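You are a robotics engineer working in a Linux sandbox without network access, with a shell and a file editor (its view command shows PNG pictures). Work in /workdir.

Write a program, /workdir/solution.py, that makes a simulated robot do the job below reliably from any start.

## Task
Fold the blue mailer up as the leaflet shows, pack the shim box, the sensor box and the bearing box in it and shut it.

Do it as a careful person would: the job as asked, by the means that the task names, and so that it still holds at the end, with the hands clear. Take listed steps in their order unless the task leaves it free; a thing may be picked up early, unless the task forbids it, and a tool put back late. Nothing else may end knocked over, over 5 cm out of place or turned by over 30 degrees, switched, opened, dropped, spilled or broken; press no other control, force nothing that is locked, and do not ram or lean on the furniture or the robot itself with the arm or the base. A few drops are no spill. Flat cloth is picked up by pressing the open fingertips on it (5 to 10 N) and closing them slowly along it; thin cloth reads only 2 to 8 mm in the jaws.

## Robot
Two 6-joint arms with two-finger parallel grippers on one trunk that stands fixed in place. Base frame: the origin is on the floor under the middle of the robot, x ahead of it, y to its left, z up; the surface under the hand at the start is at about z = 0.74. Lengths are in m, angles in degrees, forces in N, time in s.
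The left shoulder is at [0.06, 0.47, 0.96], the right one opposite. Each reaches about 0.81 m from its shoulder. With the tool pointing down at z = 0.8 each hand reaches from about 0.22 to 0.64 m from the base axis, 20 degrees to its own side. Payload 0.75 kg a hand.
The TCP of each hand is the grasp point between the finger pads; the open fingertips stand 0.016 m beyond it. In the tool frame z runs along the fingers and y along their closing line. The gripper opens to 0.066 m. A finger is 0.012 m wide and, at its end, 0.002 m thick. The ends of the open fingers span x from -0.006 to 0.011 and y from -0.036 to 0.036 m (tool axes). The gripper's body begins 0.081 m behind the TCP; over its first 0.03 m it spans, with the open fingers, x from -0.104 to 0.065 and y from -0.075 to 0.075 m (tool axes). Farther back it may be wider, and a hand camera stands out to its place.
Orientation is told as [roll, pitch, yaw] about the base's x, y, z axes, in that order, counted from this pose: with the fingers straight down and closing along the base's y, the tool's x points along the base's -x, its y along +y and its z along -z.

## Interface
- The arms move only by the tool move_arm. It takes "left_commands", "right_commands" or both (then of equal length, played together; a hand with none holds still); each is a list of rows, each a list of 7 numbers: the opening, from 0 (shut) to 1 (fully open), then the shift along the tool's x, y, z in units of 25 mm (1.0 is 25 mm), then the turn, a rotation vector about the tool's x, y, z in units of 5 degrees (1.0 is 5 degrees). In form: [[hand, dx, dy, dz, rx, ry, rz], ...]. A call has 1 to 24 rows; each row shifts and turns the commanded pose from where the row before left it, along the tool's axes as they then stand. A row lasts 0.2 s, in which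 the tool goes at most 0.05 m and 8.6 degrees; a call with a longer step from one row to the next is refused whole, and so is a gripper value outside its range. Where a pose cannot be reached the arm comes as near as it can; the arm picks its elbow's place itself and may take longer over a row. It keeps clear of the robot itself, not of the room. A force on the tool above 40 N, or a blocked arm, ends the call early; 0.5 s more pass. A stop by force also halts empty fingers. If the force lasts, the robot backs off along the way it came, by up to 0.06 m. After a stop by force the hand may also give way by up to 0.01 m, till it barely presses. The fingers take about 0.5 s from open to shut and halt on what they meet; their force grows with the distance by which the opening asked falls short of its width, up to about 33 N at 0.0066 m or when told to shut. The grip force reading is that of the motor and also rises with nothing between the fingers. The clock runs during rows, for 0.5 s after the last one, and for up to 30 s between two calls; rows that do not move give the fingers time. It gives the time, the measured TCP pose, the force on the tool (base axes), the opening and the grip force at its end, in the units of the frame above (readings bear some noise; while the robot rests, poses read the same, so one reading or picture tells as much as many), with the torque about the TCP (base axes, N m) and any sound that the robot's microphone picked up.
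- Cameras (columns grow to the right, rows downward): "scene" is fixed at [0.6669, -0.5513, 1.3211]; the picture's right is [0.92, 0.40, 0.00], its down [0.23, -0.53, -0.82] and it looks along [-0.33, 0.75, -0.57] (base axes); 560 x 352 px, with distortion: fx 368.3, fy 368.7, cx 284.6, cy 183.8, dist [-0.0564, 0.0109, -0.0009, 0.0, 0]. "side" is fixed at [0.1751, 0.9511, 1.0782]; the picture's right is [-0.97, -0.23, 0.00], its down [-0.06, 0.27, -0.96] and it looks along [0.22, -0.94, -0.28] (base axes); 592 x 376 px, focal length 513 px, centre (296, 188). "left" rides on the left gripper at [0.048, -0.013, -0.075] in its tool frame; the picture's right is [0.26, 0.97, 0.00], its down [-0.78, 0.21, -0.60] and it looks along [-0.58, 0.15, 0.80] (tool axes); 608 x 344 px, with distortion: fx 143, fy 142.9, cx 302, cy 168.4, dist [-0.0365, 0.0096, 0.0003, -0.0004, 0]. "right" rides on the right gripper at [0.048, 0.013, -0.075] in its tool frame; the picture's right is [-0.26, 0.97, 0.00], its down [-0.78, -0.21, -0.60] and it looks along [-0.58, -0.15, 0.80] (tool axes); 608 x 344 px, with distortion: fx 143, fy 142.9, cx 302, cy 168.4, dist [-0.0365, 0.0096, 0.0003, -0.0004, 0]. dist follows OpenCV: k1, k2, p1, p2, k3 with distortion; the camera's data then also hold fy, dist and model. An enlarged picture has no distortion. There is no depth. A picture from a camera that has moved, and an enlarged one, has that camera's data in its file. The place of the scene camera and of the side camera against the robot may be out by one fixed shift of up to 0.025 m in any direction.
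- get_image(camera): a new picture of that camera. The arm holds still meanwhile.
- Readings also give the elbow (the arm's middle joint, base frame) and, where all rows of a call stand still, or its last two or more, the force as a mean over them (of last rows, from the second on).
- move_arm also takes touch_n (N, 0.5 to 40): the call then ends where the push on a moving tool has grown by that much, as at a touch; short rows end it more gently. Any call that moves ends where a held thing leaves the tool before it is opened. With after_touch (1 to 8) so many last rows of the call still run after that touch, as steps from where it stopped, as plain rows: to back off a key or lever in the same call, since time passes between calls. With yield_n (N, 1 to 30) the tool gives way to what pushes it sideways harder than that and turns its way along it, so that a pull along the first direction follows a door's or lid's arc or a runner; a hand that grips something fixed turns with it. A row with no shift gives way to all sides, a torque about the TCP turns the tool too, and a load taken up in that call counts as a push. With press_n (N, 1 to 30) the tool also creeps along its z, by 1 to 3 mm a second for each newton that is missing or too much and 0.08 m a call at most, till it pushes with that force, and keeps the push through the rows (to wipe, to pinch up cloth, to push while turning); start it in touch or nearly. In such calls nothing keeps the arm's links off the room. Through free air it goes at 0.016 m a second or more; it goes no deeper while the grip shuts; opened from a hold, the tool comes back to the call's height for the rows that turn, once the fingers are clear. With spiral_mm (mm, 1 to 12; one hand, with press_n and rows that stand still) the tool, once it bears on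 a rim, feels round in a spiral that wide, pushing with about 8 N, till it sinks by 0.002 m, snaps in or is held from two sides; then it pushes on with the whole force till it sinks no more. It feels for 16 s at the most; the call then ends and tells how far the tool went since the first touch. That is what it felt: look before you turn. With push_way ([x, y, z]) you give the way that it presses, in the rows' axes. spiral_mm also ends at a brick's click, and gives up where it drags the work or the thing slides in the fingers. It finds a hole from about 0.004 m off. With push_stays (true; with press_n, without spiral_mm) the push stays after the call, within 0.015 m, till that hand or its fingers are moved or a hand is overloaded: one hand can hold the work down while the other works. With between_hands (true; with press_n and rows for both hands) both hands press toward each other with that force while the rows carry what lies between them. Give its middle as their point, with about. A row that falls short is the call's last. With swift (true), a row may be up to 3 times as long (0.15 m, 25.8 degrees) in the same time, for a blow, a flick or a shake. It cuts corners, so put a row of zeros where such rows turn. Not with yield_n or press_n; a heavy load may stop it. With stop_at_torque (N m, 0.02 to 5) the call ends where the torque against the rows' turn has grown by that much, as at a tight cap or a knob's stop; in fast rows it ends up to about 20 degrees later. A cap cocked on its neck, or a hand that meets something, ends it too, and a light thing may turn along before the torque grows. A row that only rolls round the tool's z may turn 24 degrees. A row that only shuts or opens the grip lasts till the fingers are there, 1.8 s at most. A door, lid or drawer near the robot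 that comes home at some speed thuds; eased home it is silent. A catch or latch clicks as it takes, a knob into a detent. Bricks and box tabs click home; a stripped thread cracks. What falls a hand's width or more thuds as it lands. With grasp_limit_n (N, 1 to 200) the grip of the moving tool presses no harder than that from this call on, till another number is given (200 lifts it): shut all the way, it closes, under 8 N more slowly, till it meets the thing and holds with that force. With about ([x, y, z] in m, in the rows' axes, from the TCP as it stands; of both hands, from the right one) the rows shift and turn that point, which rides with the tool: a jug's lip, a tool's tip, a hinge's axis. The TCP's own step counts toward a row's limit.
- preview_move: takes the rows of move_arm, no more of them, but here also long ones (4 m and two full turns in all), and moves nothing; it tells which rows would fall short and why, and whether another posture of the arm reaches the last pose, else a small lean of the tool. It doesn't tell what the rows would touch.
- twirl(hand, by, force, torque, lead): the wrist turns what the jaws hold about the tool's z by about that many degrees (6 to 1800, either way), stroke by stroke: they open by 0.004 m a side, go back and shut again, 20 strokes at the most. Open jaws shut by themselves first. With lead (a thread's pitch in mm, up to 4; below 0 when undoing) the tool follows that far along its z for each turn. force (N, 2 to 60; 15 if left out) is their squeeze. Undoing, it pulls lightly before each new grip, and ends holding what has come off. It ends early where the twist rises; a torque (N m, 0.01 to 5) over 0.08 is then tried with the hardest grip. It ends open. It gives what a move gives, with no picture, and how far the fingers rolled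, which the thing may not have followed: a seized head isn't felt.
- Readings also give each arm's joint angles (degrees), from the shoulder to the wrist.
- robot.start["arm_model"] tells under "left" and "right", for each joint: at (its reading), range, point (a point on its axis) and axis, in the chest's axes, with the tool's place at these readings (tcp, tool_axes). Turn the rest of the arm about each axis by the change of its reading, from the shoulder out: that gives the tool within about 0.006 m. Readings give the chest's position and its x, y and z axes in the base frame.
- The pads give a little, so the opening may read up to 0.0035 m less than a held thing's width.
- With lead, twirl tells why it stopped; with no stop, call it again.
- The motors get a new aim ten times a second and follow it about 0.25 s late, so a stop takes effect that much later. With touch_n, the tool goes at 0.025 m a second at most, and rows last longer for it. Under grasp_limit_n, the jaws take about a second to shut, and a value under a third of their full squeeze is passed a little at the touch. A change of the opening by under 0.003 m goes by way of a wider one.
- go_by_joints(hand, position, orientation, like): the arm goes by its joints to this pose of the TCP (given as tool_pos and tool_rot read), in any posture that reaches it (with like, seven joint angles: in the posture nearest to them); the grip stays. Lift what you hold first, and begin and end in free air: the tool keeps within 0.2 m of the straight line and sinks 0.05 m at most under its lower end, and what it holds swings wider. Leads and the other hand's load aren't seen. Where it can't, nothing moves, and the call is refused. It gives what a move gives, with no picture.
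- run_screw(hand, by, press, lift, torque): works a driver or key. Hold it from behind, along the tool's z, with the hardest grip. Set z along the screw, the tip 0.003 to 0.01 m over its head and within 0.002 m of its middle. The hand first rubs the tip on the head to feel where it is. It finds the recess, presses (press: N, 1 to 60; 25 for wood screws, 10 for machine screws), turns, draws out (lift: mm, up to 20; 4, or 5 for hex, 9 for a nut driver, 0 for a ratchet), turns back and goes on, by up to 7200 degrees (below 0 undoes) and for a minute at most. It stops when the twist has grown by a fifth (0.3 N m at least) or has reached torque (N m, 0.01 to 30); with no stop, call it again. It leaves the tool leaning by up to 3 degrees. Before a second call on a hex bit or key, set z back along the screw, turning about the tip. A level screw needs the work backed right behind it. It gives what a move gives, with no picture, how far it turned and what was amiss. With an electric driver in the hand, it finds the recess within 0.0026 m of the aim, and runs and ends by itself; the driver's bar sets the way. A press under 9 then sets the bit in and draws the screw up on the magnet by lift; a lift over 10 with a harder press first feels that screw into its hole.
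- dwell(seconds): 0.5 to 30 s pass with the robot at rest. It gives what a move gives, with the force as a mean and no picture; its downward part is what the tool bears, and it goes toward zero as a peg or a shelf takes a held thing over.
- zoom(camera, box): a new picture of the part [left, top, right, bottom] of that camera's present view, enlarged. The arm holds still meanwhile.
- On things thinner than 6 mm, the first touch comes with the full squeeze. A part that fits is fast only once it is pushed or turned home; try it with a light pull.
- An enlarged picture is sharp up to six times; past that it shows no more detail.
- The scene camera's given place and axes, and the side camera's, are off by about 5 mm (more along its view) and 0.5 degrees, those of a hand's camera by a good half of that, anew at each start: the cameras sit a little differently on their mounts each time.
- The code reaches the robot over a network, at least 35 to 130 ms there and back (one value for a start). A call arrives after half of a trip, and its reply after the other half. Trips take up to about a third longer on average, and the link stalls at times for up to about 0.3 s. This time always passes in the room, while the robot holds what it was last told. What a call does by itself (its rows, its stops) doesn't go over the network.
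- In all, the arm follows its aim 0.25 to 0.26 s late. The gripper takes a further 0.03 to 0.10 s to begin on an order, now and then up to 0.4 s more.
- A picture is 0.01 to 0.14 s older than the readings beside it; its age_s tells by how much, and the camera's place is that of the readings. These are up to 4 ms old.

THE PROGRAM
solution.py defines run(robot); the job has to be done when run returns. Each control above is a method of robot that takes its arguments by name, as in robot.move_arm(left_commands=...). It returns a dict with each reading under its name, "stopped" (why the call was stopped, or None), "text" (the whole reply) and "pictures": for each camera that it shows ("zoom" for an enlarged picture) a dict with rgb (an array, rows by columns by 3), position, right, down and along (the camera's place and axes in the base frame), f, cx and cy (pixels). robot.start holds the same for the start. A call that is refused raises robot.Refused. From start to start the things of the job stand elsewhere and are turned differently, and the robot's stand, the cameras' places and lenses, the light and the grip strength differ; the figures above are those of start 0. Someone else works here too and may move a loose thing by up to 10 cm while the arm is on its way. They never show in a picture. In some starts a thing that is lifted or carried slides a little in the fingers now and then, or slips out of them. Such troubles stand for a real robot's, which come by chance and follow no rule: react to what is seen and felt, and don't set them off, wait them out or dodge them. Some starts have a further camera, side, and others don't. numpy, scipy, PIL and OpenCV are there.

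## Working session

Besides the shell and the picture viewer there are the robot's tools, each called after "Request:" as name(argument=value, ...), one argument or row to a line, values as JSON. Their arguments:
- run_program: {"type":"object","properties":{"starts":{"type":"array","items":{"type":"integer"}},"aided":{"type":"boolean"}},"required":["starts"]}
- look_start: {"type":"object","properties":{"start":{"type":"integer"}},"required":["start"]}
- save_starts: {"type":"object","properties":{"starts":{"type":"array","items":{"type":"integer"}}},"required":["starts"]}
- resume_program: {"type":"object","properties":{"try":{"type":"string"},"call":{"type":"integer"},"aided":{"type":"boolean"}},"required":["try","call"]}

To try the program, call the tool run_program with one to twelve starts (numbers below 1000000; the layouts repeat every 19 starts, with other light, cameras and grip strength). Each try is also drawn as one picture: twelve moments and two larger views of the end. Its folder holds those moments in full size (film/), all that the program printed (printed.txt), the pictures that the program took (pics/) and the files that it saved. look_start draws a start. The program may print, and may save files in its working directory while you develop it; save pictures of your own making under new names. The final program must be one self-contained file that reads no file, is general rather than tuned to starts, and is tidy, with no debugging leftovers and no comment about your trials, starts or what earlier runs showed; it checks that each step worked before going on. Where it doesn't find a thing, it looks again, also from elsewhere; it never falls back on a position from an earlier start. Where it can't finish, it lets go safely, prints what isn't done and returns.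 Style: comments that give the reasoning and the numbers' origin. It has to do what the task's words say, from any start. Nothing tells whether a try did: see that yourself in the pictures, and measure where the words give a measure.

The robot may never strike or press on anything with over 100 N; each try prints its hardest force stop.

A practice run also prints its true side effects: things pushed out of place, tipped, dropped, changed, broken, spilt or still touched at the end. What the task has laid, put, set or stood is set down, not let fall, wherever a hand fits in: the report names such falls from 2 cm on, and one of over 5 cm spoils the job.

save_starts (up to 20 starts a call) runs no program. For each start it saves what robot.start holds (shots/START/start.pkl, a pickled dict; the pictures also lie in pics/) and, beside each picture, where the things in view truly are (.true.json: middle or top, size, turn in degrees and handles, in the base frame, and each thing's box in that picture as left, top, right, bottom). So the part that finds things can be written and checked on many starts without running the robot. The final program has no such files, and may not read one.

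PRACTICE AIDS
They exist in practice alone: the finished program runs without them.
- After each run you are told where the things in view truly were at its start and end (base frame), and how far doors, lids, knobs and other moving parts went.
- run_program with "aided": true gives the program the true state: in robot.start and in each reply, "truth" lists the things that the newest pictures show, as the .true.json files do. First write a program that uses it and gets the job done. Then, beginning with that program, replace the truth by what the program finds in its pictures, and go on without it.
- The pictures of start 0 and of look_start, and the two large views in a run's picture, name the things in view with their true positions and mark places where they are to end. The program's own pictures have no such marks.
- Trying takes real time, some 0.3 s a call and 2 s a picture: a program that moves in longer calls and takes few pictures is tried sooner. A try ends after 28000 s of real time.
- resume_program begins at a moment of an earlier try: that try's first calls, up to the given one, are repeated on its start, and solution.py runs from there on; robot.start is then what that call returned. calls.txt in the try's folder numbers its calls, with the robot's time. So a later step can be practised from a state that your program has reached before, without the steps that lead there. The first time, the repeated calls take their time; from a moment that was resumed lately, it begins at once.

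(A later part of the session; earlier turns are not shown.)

```bash
cd /workdir; wc -l src/*.py; cat src/h_sides.py
```

```text
  162 src/a_geom.py
  112 src/b_camera.py
  147 src/c_blank.py
  187 src/c_shape.py
  260 src/d_rig.py
   31 src/d_room.py
   58 src/d_see.py
   97 src/e_fold.py
  184 src/f_walls.py
   90 src/g_ears.py
  171 src/h_sides.py
  227 src/i_pack.py
   79 src/j_lid.py
  106 src/k_main.py
 1911 total


# ---------------------------------------------------------------- the double side walls

def on_flap(mailer, h, wall, curl, r):
    """A point on the inner wall's outer face, r from its crease, and that face's inward normal, with
    the outer wall at the angle wall and the two creases at the wall's top bent by curl in all."""
    top = np.interp(curl, (0, 40, 90, 110, 150, 163, 172, 180), (0, 14, 58, 72, 88, 88, 74, 72))
    frame = mailer.frame(h + " inner wall", {h + " outer wall": wall, h + " wall top": top, h + " inner wall": curl - top})
    return at(frame, (0, SIDE[h] * (173.1 + r), 0)), frame[:3, 2]


def straddle(rig, mailer, h):
    """Hold the floor down with the inner finger, the outer one beyond the side wall: so the gripper's
    rail is out of the way of the inner wall that the other hand rolls over."""
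    arm, s = rig[h], SIDE[h]
    R, arm.part = mailer.T[:3, :3] @ rot(4 * s * X) @ tilted(0, 12, 180), tip(s, FULL_GAP)
    rig.travel({h: (placed(R, at(mailer.T, (-12, 62 * s, 120)), arm.part), FULL_GAP)})
    T = placed(R, at(mailer.T, (0, 65 * s, CARD + 1.5)), arm.part)
    rig.move({h: [pose(p=40 * Z) @ T]})
    rig.hold({h: T}, 22)


def unstraddle(rig, mailer, h):
    rig.let_up(h, by=10)
    rig.move({h: [pose(p=mailer.T[:3, :3] @ (-15, 5 * SIDE[h], 100)) @ rig[h].aim]})
    rig[h].part = tip()


def catch_flap(rig, mailer, h):
    """Raise the flat side flap by its end. The outer fingertip lands on the table just beyond the cut
    edge, closes on it and rises with it by friction, in slow steps: a quick start strips it off.
    The flap is kept up till it has taken a set."""
    arm, s, gap = rig[h], SIDE[h], FULL_GAP - 18
    out = s * mailer.T[:3, 1]

    def to(z):
        return placed(mailer.tool(h, -90, 10, 0), at(mailer.T, (0, s * 248.5, z)), tip(s, FULL_GAP))
    rig.travel({h: (to(20), FULL_GAP)})
    rig.move({h: [to(8)]}, 60)
    rig.settle(h, within=1.5)
    rig.move({h: [to(-1.5)]}, 15, free=False)
    arm.from_here()
    T, arm.part, arm.drag = arm.T, tip(s, gap), np.zeros(6)
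    low = pose(p=-9 * sind(10) * Z) @ T
    rig.move({h: [(T, FULL_GAP, -6 * Z), (low, gap, -6 * Z - 4 * out), low, low, low]}, free=False, squeeze=200)
    for a in (0, 2, 4, 7, 10, 14, 19, 25, 32):
        rig.move({h: [(pose(p=79 * (sind(a) * Z - (1 - cosd(a)) * out)) @ low, gap, -4 * out)]}, 20, free=False, least=0.6)
        # With no edge to push on, the 4 N carry the finger some 10 mm past its aim.
        if out @ (at(arm.T, arm.part) - at(arm.aim, arm.part)) < -5:
            break
    else:
        rig.wait(3.5)
    trace(rig, "held %d" % a)
    arm.from_here()
    arm.part, arm.push = tip(), NO_PUSH
    rig.move({h: [(pose(p=15 * out + 3 * Z) @ arm.aim, FULL_GAP), pose(p=35 * out + 15 * Z) @ arm.aim]}, 60, free=False, least=0.4)
    rig.move({h: [pose(p=45 * Z - 25 * out) @ arm.aim]})


def curl_flap(rig, mailer, h):
    """One finger scoops under the flap's raised end and keeps the flap curled up till its three
    creases have taken a set."""
    arm, s = rig[h], SIDE[h]
    out, arm.part = s * mailer.T[:3, 1], tip(s, FULL_GAP)

    def to(y, tilt, z):
        return placed(mailer.tool(h, -90, tilt, 0), at(mailer.T, (0, s * y, z)), arm.part)

    def scoop(wall, curl, r, tilt=60, gap=FULL_GAP, newtons=0):
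        point, normal = on_flap(mailer, h, wall, curl, r)
        swing, arm.part = max(0, wall - 20) / 4, tip(s, gap)
        return placed(mailer.tool(h, swing - 90, tilt, swing), point, arm.part), gap, newtons * normal
    rig.move({h: [(to(262, 35, 35), FULL_GAP), to(258, 60, 13), to(255, 60, 6.5)]}, 80)
    rig.settle(h)
    rig.move({h: [to(224, 60, 7)]}, 30, free=False)
    rig.move({h: [scoop(*step) for step in (
        (8, 18, 54), (18, 24, 54, 60, 66, 0.5), (34, 30, 52, 60, 66, 1), (52, 32, 50, 60, 60, 1.5),
        (70, 34, 48, 60, 45, 2), (86, 40, 46, 58, 25, 2.5), (90, 46, 46, 55, 5, 3))]}, 45, 25, free=False)
    rig.wait(5)
    trace(rig, "held")
    rig.move({h: [scoop(76, 38, 46, 55, 0, 1.5), scoop(56, 32, 48, 55, 0), scoop(36, 24, 52, 55, 0)]}, 60, free=False)
    rig.move({h: [pose(p=50 * out) @ arm.aim, pose(p=70 * out + 60 * Z) @ arm.aim]}, 100)
    arm.part = tip()


def roll_flap(rig, mailer, h):
    """The inner finger rolls the curled flap over and down into the box, while the outer one backs
    the outer wall; then the jaws close on the double wall, and the tabs click into the floor. Tells whether
    both have."""
    arm, s, rig.heard = rig[h], SIDE[h], ""
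    curled = mailer.angles[h + " wall top"] + mailer.angles[h + " inner wall"]

    def axes(tilt):
        """The hand leans away from the lid, to keep its camera off the wing."""
        return mailer.T[:3, :3] @ rot(-s * tilt * X) @ tilted(0, 10, -170 * s)

    def step(wall, curl, r, tilt, newtons):
        point, normal = on_flap(mailer, h, wall, max(curl, min(curled, 80)), r)
        _, y, z = at(inv(mailer.T), point)
        gap = min((94.7 + z * cosd(wall) - s * y) / cosd(tilt) / cosd(10), FULL_GAP) if curl > 100 else 40
        arm.part = tip(s, gap)
        return placed(axes(tilt), point, arm.part), gap, newtons * normal

    def behind(wall, tilt, newtons):
        frame = mailer.frame(h + " outer wall", {h + " outer wall": wall})
        return placed(axes(tilt), at(frame, (0, s * 155, 0)), tip(-s, FULL_GAP)), FULL_GAP, newtons * frame[:3, 2]
    if curled > 80:
        # It has been rolled before and has sprung back: the outer finger sets the outer wall up again.
        first = [behind(*row) for row in ((38, 40, 0), (55, 38, 0.5), (72, 32, 1.5), (87, 24, 2.5))] + [step(87, 112, 28, 20, 3)]
    else:
        # Pushed close to the top and stroked toward its end, the flap bends at the outer of the two top creases.
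        first = [step(*row) for row in ((30, 22, 34, 18, 0), (56, 28, 24, 20, 0.5), (76, 34, 17, 22, 1.5), (88, 44, 14, 22, 2.5),
                                        (88, 66, 15, 22, 3.5), (88, 90, 18, 22, 4), (87, 110, 24, 20, 3))]
    start, gap, _ = first[0]
    rig.travel({h: (pose(p=70 * Z + 15 * s * mailer.T[:3, 1]) @ start, gap)})
    rig.move({h: [start]}, 80)
    rig.move({h: first[1:]}, 30, free=False, least=0.6, squeeze=200)
    trace(rig, "roll gap %.0f" % arm.gap)
    if arm.off > 12:
        raise GiveUp("the %s flap does not roll over" % h)
    # The outer wall is left 2 to 4 degrees short of upright: leaning in, it would wedge the ears under the flap.
    for rows in (((86, 130, 40, 14, 1.5), (86, 150, 56, 5, 1), (87, 164, 60, 1, 0)), ((89, 173, 61, 0, 0), (90, 180, 61, 0, 0))):
        rig.move({h: [step(*row) for row in rows]}, 30, free=False, least=0.6, squeeze=200)
        trace(rig, "roll gap %.0f" % arm.gap)
    arm.from_here()
    T = arm.aim
    # Sliding down, the pinch draws the tabs into their slots; a push on the top then sets them home.
    rig.move({h: [(T, 0)] * 3}, free=False, squeeze=18)
    rig.move({h: [(pose(p=-drop * Z) @ T, 0, -14 * Z) for drop in (2, 4, 6, 6)]}, 20, free=False, least=0.4)
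    trace(rig, "down gap %.0f" % arm.gap)
    arm.from_here()
    arm.part = tip()
    rig.move({h: [(arm.aim, 0, -5 * Z), (arm.aim, 24), (arm.aim, 24, NO_PUSH)]}, free=False, least=0.6)
    mailer.angles.update({h + " outer wall": 90, h + " wall top": 82, h + " inner wall": 98})
    top = placed(arm.aim[:3, :3], at(mailer.T, (0, 89.5 * s, 77)))
    rig.move({h: [pose(p=15 * Z) @ top]}, 60, squeeze=200)
    if rig.heard.count("click") < 2:
        rig.move({h: [(arm.aim, 0)]}, least=0.6)
        rig.settle(h)
        rig.hold({h: top}, 16)
        trace(rig, "pressed")
        rig.let_up(h, by=15)
    rig.move({h: [pose(p=25 * Z) @ arm.aim]})
    rig.travel({h: (beside(mailer, h), FULL_GAP)})
    return rig.heard.count("click") >= 2


def fold_side(rig, mailer, h):
    creases = side_creases(h)
    # A loose wall springs back to about 50 degrees. One that has stayed up holds by a tab that has clicked already.
    stayed_up = mailer.angles[h + " outer wall"] > 83
    straddle(rig, mailer, OTHER[h])
    if mailer.angles[h + " outer wall"] < 20:
        for _ in range(8):
            glance(rig, mailer, [h], loose=creases[2:])
            trace(rig, "end %.0f" % at(inv(mailer.T) @ mailer.frame(creases[2]), (0, 245 * SIDE[h], 0))[2])
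            if at(inv(mailer.T) @ mailer.frame(creases[2]), (0, 245 * SIDE[h], 0))[2] > 10:
                break
            catch_flap(rig, mailer, h)
        else:
            raise GiveUp("the %s flap would not lift" % h)
        curl_flap(rig, mailer, h)
        mailer.angles.update(zip(creases, (50, 6, 20)))
        glance(rig, mailer, [h], unsure=creases)
    if mailer.angles[h + " outer wall"] > 20 and (roll_flap(rig, mailer, h) or stayed_up):
        mailer.latched.add(h)
        mailer.angles.update(zip(creases + [h + " front ear", h + " back ear"], (90, 79, 101, 90, 90)))
    elif mailer.angles[h + " outer wall"] > 20:
        mailer.angles.update(zip(creases, (52, 40, 63)))        # where it springs back to
    unstraddle(rig, mailer, OTHER[h])
```

```bash
cd /workdir; cat src/d_rig.py; cat src/k_main.py
```

```text
# ---------------------------------------------------------------- the arms

# Fitted to where the joints come to rest: each stops short of its command by FRICTION, against
# its last movement, and hangs off it by SAG per metre of the lever that the hand's weight has on it;
# the friction too grows with that lever. STIFFNESS (N m per radian) is the slope of the force
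# reading against each joint's lag.
FRICTION = vec(0.14, 0.1, 0.3, 0.21, 0.23, 0.23)
FRICTION_GROWTH = vec(0, 1.5, 0.63, 0, 0, 0)
SAG = vec(0, 2.04, 1.1, 6.1, 1.0, 0)
WEIGHT_AT = vec(0, 0, -142)
STIFFNESS = vec(65, 280, 280, 20, 100, 10)
FULL_GAP = 66.0
ROW = 0.2
NO_PUSH = np.zeros(3)


class Arm:
    """One arm: what it was told, what it reads and where it truly is."""

    def __init__(self, h, reading):
        self.h = h
        self.error = np.zeros(12)       # joint offsets, shift of the arm's foot, shift of the tool
        self.mount = mount(h)
        self.bias = np.zeros(6)
        self.part = tip()               # the point of the tool that pushes
        self.update(reading)
        self.restart()
        # At the start the arm hangs about 6 mm under a command that points straight down.
        self.command = pose(DOWN, self.read[:3, 3] + (1, 0, 6))

    def update(self, reading):
        roll, pitch, yaw = reading[self.h + "_tool_rot"]
        self.read = pose(rot(yaw * Z) @ rot(pitch * Y) @ rot(roll * X) @ DOWN,
                         1000 * np.array(reading[self.h + "_tool_pos"]))
        self.q = inverse(self.h, self.read)
        self.gap = 1000 * reading[self.h + "_finger_gap"]
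        self.force = np.array(reading[self.h + "_wrist_force"])

    def restart(self):
        """After a stop, the robot's command is the one that keeps the arm where it is."""
        self.aim, self.aim_gap = self.T, min(self.gap, FULL_GAP)
        self.q_aim, self.drag, self.push = self.q, np.zeros(6), NO_PUSH
        self.command = forward(self.h, self.q + self.lead(self.q))

    def true(self, q, error=None):
        e = self.error if error is None else error
        return pose(p=e[6:9]) @ forward(self.h, q + e[:6]) @ pose(p=e[9:])

    def joints(self, T):
        """The readings at which the tool truly has the pose T."""
        e = self.error
        return inverse(self.h, pose(p=-e[6:9]) @ T @ pose(p=-e[9:])) - e[:6]

    @property
    def T(self):
        return self.true(self.q)

    @property
    def off(self):
        """How far the tool is from its aim."""
        return np.linalg.norm(apart(self.T, self.aim)[:3])

    def levers(self, q, point):
        """How far this point of the tool goes for each joint, in metres per radian."""
        here = at(forward(self.h, q), point)
        return np.array([at(forward(self.h, q + 0.01 * e), point) - here for e in np.eye(6)]) / np.radians(10)

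    def give(self, way):
        """How far the pushing part gives way to a force along this direction, in mm per newton."""
        return 1000 * ((self.levers(self.q, self.part) @ way) ** 2 / STIFFNESS).sum()

    def lead(self, q):
        """How far the joints' commands must lie from q to hold the arm there with its push."""
        lever = self.levers(q, WEIGHT_AT)[:, 2]
        return self.bias + SAG * lever + (FRICTION + FRICTION_GROWTH * np.abs(lever)) * self.drag \
            + np.degrees(self.levers(q, self.part) @ self.push / STIFFNESS)

    def learn(self, joints=True, share=0.45):
        """In free air, what is left between aim and reading is partly an error of the lead."""
        self.bias = np.clip(self.bias + joints * share * np.clip(self.q_aim - self.q, -0.8, 0.8), -1.5, 1.5)

    def from_here(self):
        """Plan on from where the tool is, not from where it was meant to be."""
        self.aim, self.q_aim = self.T, self.q

    def row(self, T, gap, push):
        """The row of move_arm that aims the tool at T, leading each joint by its friction."""
        q = self.joints(T)
        if (q < LIMITS[:, 0]).any() or (q > LIMITS[:, 1]).any() or q[2] < 12:
            raise GiveUp("the %s hand cannot reach %s" % (self.h, np.round(T[:3, 3])))
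        self.drag, self.push = np.clip(self.drag + (q - self.q_aim) / 0.1, -1, 1), push
        step = apart(self.command, forward(self.h, q + self.lead(q)))
        step /= max(1, np.linalg.norm(step[:3]) / 49, np.linalg.norm(step[3:]) / 8.5)
        self.command = self.command @ nudge(step)
        self.aim, self.q_aim, self.aim_gap = T, q, gap
        return [float(np.clip(gap / FULL_GAP, 0, 1))] + (step / vec(25, 25, 25, 5, 5, 5)).tolist()


class Rig:
    """Both arms and the cameras, in the true base frame."""

    def __init__(self, robot):
        self.robot = robot
        self.arms = {h: Arm(h, robot.start) for h in SIDE}
        self.heard = ""

    def __getitem__(self, h):
        return self.arms[h]

    def take(self, reading):
        for arm in self.arms.values():
            arm.update(reading)
        self.heard += reading["text"]
        return reading

    def plan(self, ways, speed, spin, least):
        """Each hand's pose, gap and push, row by row."""
        rows, starts = [], [(self[h].aim, self[h].aim_gap, self[h].push) for h in ways]
        for legs in zip(*ways.values()):
            ends = [(leg if isinstance(leg, tuple) else (leg,)) for leg in legs]
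            ends = [end + start[len(end):] for start, end in zip(starts, ends)]
            steps = [apart(start[0], end[0]) for start, end in zip(starts, ends)]
            seconds = max(max(np.linalg.norm(s[:3]) / speed, np.linalg.norm(s[3:]) / spin, least) for s in steps)
            count = int(np.ceil(seconds / ROW - 1e-6))
            rows += [{h: (blend(A, B, t), gap_a + t * (gap_b - gap_a), push_a + t * (push_b - push_a))
                      for h, (A, gap_a, push_a), (B, gap_b, push_b) in zip(ways, starts, ends)}
                     for t in np.arange(1, count + 1) / count]
            starts = ends
        return rows

    def move(self, ways, speed=120.0, spin=35.0, free=True, least=0.2, squeeze=None):
        """Lead the hands through their waypoints together. ways maps a hand to a list of poses,
        (pose, gap) or (pose, gap, push); lists are of equal length. Speeds are per second, and a leg
        lasts least seconds or more. free tells that the hands touch nothing firmer than a flap."""
        plan, before, spare = self.plan(ways, speed, spin, least), {h: self[h].q for h in ways}, int(not free)
        while plan:
            order = {h + "_commands": [self[h].row(*aims[h]) for aims in plan[:24]] for h in plan[0]}
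            if squeeze:
                order["grasp_limit_n"] = squeeze
            reading = self.take(self.robot.move_arm(**order))
            why = reading["stopped"] or ("out of reach" if "out of reach" in reading["text"] else "")
            if not why:
                plan = plan[24:]
                continue
            stay = {h: (arm.aim, arm.aim_gap, arm.push) for h, arm in self.arms.items()}
            for arm in self.arms.values():
                arm.restart()
            # Card that gives way between the jaws reads as a lost grip, and the joints' friction can lift a
            # firm push to the force limit for a moment. A stop ends every push, so both hands ease back
            # in and go on; the caller checks its own grip. A second stop by force is an obstacle.
            spare -= "left the tool" not in why
            row = re.search(r"row (\d+)", why)
            if spare < 0 or not row:
                raise GiveUp("a move was stopped: " + why.split(";")[0])
            rest = [{**stay, **aims} for aims in plan[int(row[1]) - 1:]]
            plan = self.plan({h: [aim] for h, aim in rest[0].items()}, 40, 20, 0.4) + rest[1:]
        for h in ways:
            if free and not self[h].push.any():
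                self[h].learn((self[h].q - before[h]) * self[h].drag > 0.3)
                self[h].q_aim = self[h].q

    def travel(self, goals, speed=220.0):
        """Through free air to these (pose, gap), joint by joint: a straight path may pass a straight wrist."""
        ways = {}
        for h, (T, gap) in goals.items():
            arm = self[h]
            ways[h] = [(arm.true(q), gap) for q in np.linspace(arm.joints(arm.aim), arm.joints(T), 7)[1:-1]] + [(T, gap)]
        self.move(ways, speed, 40)

    def wait(self, seconds):
        """Let time pass. A firm push may creep up to the force limit, and is then taken up again more lightly."""
        if self.take(self.robot.dwell(seconds=float(seconds)))["stopped"]:
            stay = {h: [(arm.aim, arm.aim_gap, 0.8 * arm.push)] for h, arm in self.arms.items()}
            for arm in self.arms.values():
                arm.restart()
            self.move(stay, 40, 20, free=False, least=1.0)

    def settle(self, *hands, within=0.8):
        """In free air: correct what friction has left between the tools and their aims."""
        biases = {h: self[h].bias for h in hands}
        for _ in range(3):
            off = [h for h in hands if self[h].off > within]
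            if off:
                self.move({h: [self[h].aim] for h in off}, free=False)
            for h in off:
                self[h].learn()
                self[h].q_aim = self[h].q
        for h in hands:
            self[h].bias = biases[h]

    def hold(self, poses, newtons=8.0):
        """Come down from just above these poses until the fingertips rest on the card, and keep it down.
        The push is given to the joints as torques: a command straight down would drag the card along."""
        self.move({h: [pose(p=7 * Z) @ T] for h, T in poses.items()}, 60)
        self.move({h: [pose(p=-2.5 * Z) @ T] for h, T in poses.items()}, 20, free=False)
        for h in poses:
            self[h].from_here()
            self[h].drag = np.zeros(6)
        self.move({h: [(self[h].aim, self[h].aim_gap, -newtons * Z)] for h in poses}, free=False, least=0.6)

    def let_up(self, *hands, by=25.0):
        """End a hold and rise straight up."""
        for h in hands:
            self[h].from_here()
            self[h].push = np.zeros(3)
        self.move({h: [self[h].aim, pose(p=by * Z) @ self[h].aim] for h in hands}, 80, free=False)

    def look(self, camera):
        """A picture, with the camera's pose as well as it is known."""
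        view = View(self.robot.get_image(camera=camera)["pictures"][camera])
        if camera in SIDE:
            view.T = self[camera].T @ self[camera].mount
        return view


def parked(h):
    """Beside the work, high enough to pass over anything on the table."""
    return placed(tilted(0, 0, -40 * SIDE[h]), (310, 340 * SIDE[h], 960))


def calibrate(rig, blank):
    """Each hand looks at the flat blank from several poses. One fit then gives the blank's pose and
    the errors of both arms, so that the fingertips are known against the card to about 1 mm."""
    sights = []
    for h, s in SIDE.items():
        arm, views, qs = rig[h], [], []
        # x and y of the fingertips from the blank's middle, their height, and the tool's lean and yaw
        for x, y, z, toward, tilt, yaw in (
                (40, 150, 110, -60, 5, -30), (50, 60, 120, -10, 30, 20), (130, 60, 110, -60, 25, -30),
                (60, -20, 90, -90, 40, -80), (30, 60, 100, -150, 25, -130), (50, 170, 90, -120, 10, -170)):
            point = blank[:3, 3] + (x, s * y, z)
            point[0], point[1] = max(point[0], 320), s * max(s * point[1], y - 40)
            rig.move({h: [placed(tilted(s * toward, tilt, s * yaw), point)]}, 200, 40)
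            views.append(rig.look(h))
            qs.append(arm.q)
        rig.move({h: [parked(h)]}, 200, 40)
        arm.mount = find_mount(h, views, arm.gap)
        for view, q in zip(views, qs):
            view.T = arm.true(q) @ arm.mount
            fit = fit_blank(view, inv(spot_blank(view, blank)[0]) @ view.T)
            if fit:
                # 0.5 mm and 0.1 degrees of play in the joints come on top of the picture's own error
                spread = np.linalg.inv(fit[1]) + np.diag(np.repeat([0.5, 0.1], 3) ** 2)
                sights.append((h, q, fit[0], np.linalg.cholesky(np.linalg.inv(spread)).T))
        if sum(sight[0] == h for sight in sights) < 4:
            raise GiveUp("the %s hand's camera cannot make out the blank" % h)
    spread = np.r_[np.tile([1, 1, 1, 2, 2, 5, 2, 2, 2, 0.7, 0.7, 0.7], 2), 30, 30, 5]

    def errors(x):
        place = blank @ pose(rot(x[26] * Z), (x[24], x[25], 0))
        return np.concatenate([x / spread] + [
            weight @ apart(seen, inv(place) @ rig[h].true(q, x[:12] if h == "left" else x[12:24]) @ rig[h].mount)
            for h, q, seen, weight in sights])
    x = least_squares(errors, least_squares(errors, np.zeros(27)).x, loss="soft_l1", f_scale=1.5).x
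    rig["left"].error, rig["right"].error = x[:12], x[12:24]
    for arm in rig.arms.values():
        arm.aim = arm.true(arm.q_aim)
    return blank @ pose(rot(x[26] * Z), (x[24], x[25], 0))



# ---------------------------------------------------------------- the job

def back_off(rig):
    """After a mishap: let go, draw each hand back along its fingers, then up and out to its own side."""
    for h, arm in rig.arms.items():
        arm.from_here()
        arm.part, arm.push = tip(), NO_PUSH
    for h, arm in rig.arms.items():
        for way in (lambda T: T, lambda T: pose(p=10 * Z) @ T @ pose(p=-60 * Z), lambda T: pose(p=(-15, 50 * SIDE[h], 70)) @ T):
            try:
                if arm.aim[2, 3] < TABLE + 230:
                    rig.move({h: [(way(arm.aim), min(arm.gap + 10, FULL_GAP))]}, 70, free=False, least=0.6, squeeze=200)
            except GiveUp:
                arm.from_here()
    for h, arm in rig.arms.items():
        rig.travel({h: (parked(h), FULL_GAP)})
        # Far off its aim in free air, the arm has another command than the one that is kept here.
        if arm.off > 7:
            arm.restart()


def find_blank(rig):
    """Spot the blank from afar and measure it with the hands. If they do not find it there, all cameras look again."""
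    views = [rig.look("scene")]
    rig.move({h: [parked(h)] for h in SIDE}, 200, 40)
    for _ in range(3):
        try:
            return calibrate(rig, max(map(spot_blank, views), key=lambda found: found[1])[0])
        except GiveUp as trouble:
            print("Looking for the blank:", trouble)
            back_off(rig)
        views = [rig.look(camera) for camera in ("scene", "left", "right")]
    raise GiveUp("the blank is not to be found")


def clear_table(rig, mailer, boxes):
    spot_boxes(rig, boxes)
    for name in boxes:
        if boxes[name] is None:
            find_box(rig, mailer, boxes, name)
    for name in sorted(boxes, key=lambda name: -abs(boxes[name][1, 3])):
        if in_the_way(mailer, name, boxes[name]):
            park(rig, mailer, boxes, name)


def steps(rig, mailer, boxes):
    """The leaflet's steps: what each brings about, the test for it, the work, and the creases that it bends."""
    angles = mailer.angles
    for wall in ("back wall", "front wall"):
        yield "the %s raised" % wall, lambda: angles[wall] > 30, lambda: raise_wall(rig, mailer, wall), [wall]
        yield "the %s upright" % wall, lambda: angles[wall] > (76 if wall == "back wall" else 80), lambda: overbend(rig, mailer, wall, 151), [wall]
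    for h in SIDE:
        ears = [h + " front ear", h + " back ear"]
        yield "the %s ears in" % h, lambda: min(map(angles.get, ears)) > 75, lambda: fold_ears(rig, mailer, h), []
    for h in SIDE:
        yield "the %s wall latched" % h, lambda: h in mailer.latched, lambda: fold_side(rig, mailer, h), side_creases(h)
    for name in STACK:
        yield "the %s packed" % name, lambda: name not in boxes, lambda: pack(rig, mailer, boxes, name), []
    wings = [h + " lid wing" for h in SIDE]
    for h, wing in zip(SIDE, wings):
        yield "the %s folded" % wing, lambda: angles[wing] > 70, lambda: fold_wing(rig, mailer, h), ["lid"]
    yield ("the lid shut", lambda: angles["back wall"] + angles["lid"] > 168 and min(map(angles.get, wings)) > 70,
           lambda: shut_lid(rig, mailer, "left"), ["lid", "tuck flap"])


def work_through(rig, mailer, boxes):
    """Each step is tried till the pictures show it done, four times at the most."""
    for what, done, work, creases in steps(rig, mailer, boxes):
        for attempt in range(5):
            if done():
                break
            if attempt == 4:
                raise GiveUp("could not get " + what)
            stage(rig, mailer, boxes, what, attempt)
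            try:
                if len(mailer.latched) < 2:
                    clear_table(rig, mailer, boxes)
                bring(rig, mailer)
                work()
                survey(rig, mailer, unsure=creases)
            except GiveUp as trouble:
                print("On the way to %s: %s" % (what, trouble))
                mishap(rig, trouble)
                back_off(rig)
                survey(rig, mailer, unsure=creases)
        print("Done:", what)


def do_job(rig):
    mailer, boxes = Mailer(find_blank(rig)), dict.fromkeys(BOXES)
    begun(rig, mailer, boxes)
    work_through(rig, mailer, boxes)


def run(robot):
    rig = Rig(robot)
    try:
        do_job(rig)
    except (GiveUp, ValueError, robot.Refused) as trouble:
        print("The mailer is not packed and shut: %s. Only the steps named above are done." % trouble)
    try:
        back_off(rig)
    except (GiveUp, robot.Refused) as trouble:
        print("The hands could not be drawn back:", trouble)
```

```bash
cd /workdir; cat src/a_geom.py | sed -n 1,170p; for s in 59 64; do cat runs/083_start$s/printed.txt; tail -30 runs/083_start$s/calls.txt | cut -c1-220; done
```

```text
"""Folds the blue mailer as its leaflet shows, packs the three boxes in it and shuts it.

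The hands' cameras first measure the flat blank, which also calibrates both arms against it. From then on a
model of the card, its place and the angle of each crease, is fitted to their pictures after every step, and
a step is done again until the fit shows it done. The card springs back, so each crease is bent past its
angle and held there, while the other hand keeps the mailer down.
"""
import re

import cv2
import numpy as np
from scipy.ndimage import map_coordinates
from scipy.optimize import least_squares

# All lengths are in mm and all angles in degrees; the robot's metres are converted on the way in.
SIDE = {"left": 1, "right": -1}
OTHER = {"left": "right", "right": "left"}
TABLE = 740.0
X, Y, Z = np.eye(3)


class GiveUp(Exception):
    """A step did not work and cannot be put right."""


# ---------------------------------------------------------------- geometry

def vec(*values):
    return np.array(values, float)


def unit(v):
    return np.asarray(v, float) / np.linalg.norm(v)


def sind(a):
    return np.sin(np.radians(a))


def cosd(a):
    return np.cos(np.radians(a))


def wrap(a):
    return (a + 180) % 360 - 180


def rot(w):
    """Rotation matrix of a rotation vector."""
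    return cv2.Rodrigues(np.radians(np.asarray(w, float)))[0]


def rotvec(R):
    return np.degrees(cv2.Rodrigues(np.ascontiguousarray(R[:3, :3]))[0].ravel())


def pose(R=np.eye(3), p=(0, 0, 0)):
    T = np.eye(4)
    T[:3, :3], T[:3, 3] = R, p
    return T


def inv(T):
    return pose(T[:3, :3].T, -T[:3, :3].T @ T[:3, 3])


def at(T, points):
    return np.asarray(points, float) @ T[:3, :3].T + T[:3, 3]


def nudge(x):
    """Small pose from a shift and a rotation vector."""
    return pose(rot(x[3:6]), x[:3])


def apart(A, B):
    """Shift and rotation vector that lead from pose A to pose B, in A's axes."""
    D = inv(A) @ B
    return np.r_[D[:3, 3], rotvec(D)]


def turn_about(point, w):
    R = rot(w)
    return pose(R, point - R @ point)


def blend(A, B, t):
    return pose(A[:3, :3] @ rot(t * apart(A, B)[3:]), A[:3, 3] + t * (B[:3, 3] - A[:3, 3]))


def on_table(x, y, yaw):
    return pose(rot(yaw * Z), (x, y, TABLE))


def heading(T):
    return np.degrees(np.arctan2(T[1, 0], T[0, 0]))


# ---------------------------------------------------------------- arm kinematics

DOWN = np.diag([-1.0, 1, -1])           # the tool's axes at roll = pitch = yaw = 0
# From robot.start["arm_model"] with all joints turned back to zero: the arm then stands
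# straight up, with a 59.5 mm crank at the elbow.
CRANK, UPPER, FORE, HAND = 59.5, 300.0, 300.0, 199.7
LIMITS = np.array([[-175, 175], [-104, 70], [2, 178], [-175, 175], [-105, 126], [-175, 175]])


def shoulder(h):
    return vec(60, 470 * SIDE[h], 960)


def links(h, q):
    """Elbow, wrist and tool pose at the six joint angles q."""
    s = -SIDE[h]
    R = rot(s * q[0] * Z) @ rot(q[1] * Y)
    elbow = shoulder(h) + R @ (CRANK, 0, UPPER)
    R = R @ rot(q[2] * Y)
    wrist = elbow + FORE * R[:, 2]
    R = R @ rot(s * q[3] * Z) @ rot(q[4] * Y) @ rot(s * q[5] * Z)
    return elbow, wrist, pose(R, wrist + HAND * R[:, 2])


def forward(h, q):
    return links(h, q)[2]


def inverse(h, T):
    """Joint angles for a tool pose, elbow up and wrist bent down; at full stretch if it is too far."""
    s, R = -SIDE[h], T[:3, :3]
    w = T[:3, 3] - HAND * R[:, 2] - shoulder(h)
    upper, crank = np.hypot(CRANK, UPPER), np.arctan2(CRANK, UPPER)
    bend = np.arccos(np.clip((w @ w - upper ** 2 - FORE ** 2) / (2 * upper * FORE), -1, 1))
    rise = np.arctan2(FORE * np.sin(bend), upper + FORE * np.cos(bend))
    q1, q2, q3 = np.degrees([np.arctan2(w[1], w[0]),
                             np.arctan2(np.hypot(w[0], w[1]), w[2]) - rise - crank, bend + crank])
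    M = (rot(q1 * Z) @ rot((q2 + q3) * Y)).T @ R
    q4, q5, q6 = np.degrees([np.arctan2(M[1, 2], M[0, 2]), np.arccos(np.clip(M[2, 2], -1, 1)),
                             np.arctan2(M[2, 1], -M[2, 0])])
    return vec(s * q1, q2, q3, s * q4, q5, s * q6)


def slack(h, T):
    """Degrees to the nearest joint limit, to a straight elbow or to a straight wrist."""
    q = inverse(h, T)
    return min((q - LIMITS[:, 0]).min(), (LIMITS[:, 1] - q).min(), q[2] - 15, q[4] - 8)


def tilted(toward, tilt, yaw):
    """Tool axes: pointing down with this yaw, then swung by tilt so that the fingers point
    toward that compass direction."""
    return rot(tilt * vec(sind(toward), -cosd(toward), 0)) @ rot(yaw * Z) @ DOWN


def tip(finger=0, gap=0.0):
    """Middle of a fingertip's edge in the tool frame: finger is +1 or -1 along y, 0 for shut jaws."""
    return vec(3.3, finger * gap / 2, 16)


def placed(R, point, part=tip()):
    """The tool pose with axes R that brings this part of the tool to the point."""
    return pose(R, np.asarray(point, float) - R @ part)

Done: the back wall raised
Done: the back wall upright
Done: the front wall raised
Done: the front wall upright
On the way to the left ears in: the left hand cannot reach [586. 137. 846.]
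Done: the left ears in
Done: the right ears in
On the way to the left wall latched: the left hand cannot reach [405. 146. 882.]
The mailer is not packed and shut: a move was stopped: out of reach. Only the steps named above are done.
546 932.7 s get_image
547 932.8 s get_image
548 933.4 s get_image
549 933.4 s get_image
550 933.5 s get_image
551 936.9 s move_arm
552 938.3 s move_arm
553 939.5 s move_arm
554 940.9 s move_arm
555 943.5 s move_arm
556 945.9 s move_arm
557 946.0 s get_image
558 946.0 s get_image
559 949.3 s move_arm
560 950.7 s move_arm
561 951.9 s move_arm
562 953.1 s move_arm
563 954.3 s move_arm
564 959.7 s move_arm
565 960.9 s move_arm
566 962.5 s move_arm
567 964.5 s move_arm
568 965.7 s move_arm
569 967.3 s move_arm
570 969.3 s move_arm
571 972.9 s move_arm
572 974.1 s move_arm
573 975.6 s move_arm
574 980.1 s move_arm
575 984.2 s move_arm
On the way to the back wall raised: the sensor box has slipped out of the jaws
Done: the back wall raised
Done: the back wall upright
Done: the front wall raised
Done: the front wall upright
Done: the left ears in
Done: the right ears in
On the way to the left wall latched: the left hand cannot reach [424. 144. 882.]
The mailer is not packed and shut: a move was stopped: out of reach. Only the steps named above are done.
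433 754.9 s move_arm
434 756.0 s move_arm
435 757.0 s move_arm
436 759.1 s move_arm
437 760.1 s move_arm
438 761.7 s move_arm
439 764.7 s move_arm
440 764.8 s get_image
441 764.9 s get_image
442 765.4 s get_image
443 765.4 s get_image
444 765.5 s get_image
445 768.8 s move_arm
446 770.3 s move_arm
447 771.5 s move_arm
448 772.7 s move_arm
449 773.9 s move_arm
450 779.3 s move_arm
451 780.5 s move_arm
452 782.1 s move_arm
453 784.1 s move_arm
454 785.2 s move_arm
455 786.8 s move_arm
456 788.8 s move_arm
457 792.2 s move_arm
458 793.4 s move_arm
459 795.0 s move_arm
460 797.0 s move_arm
461 801.2 s move_arm
462 805.6 s move_arm
```

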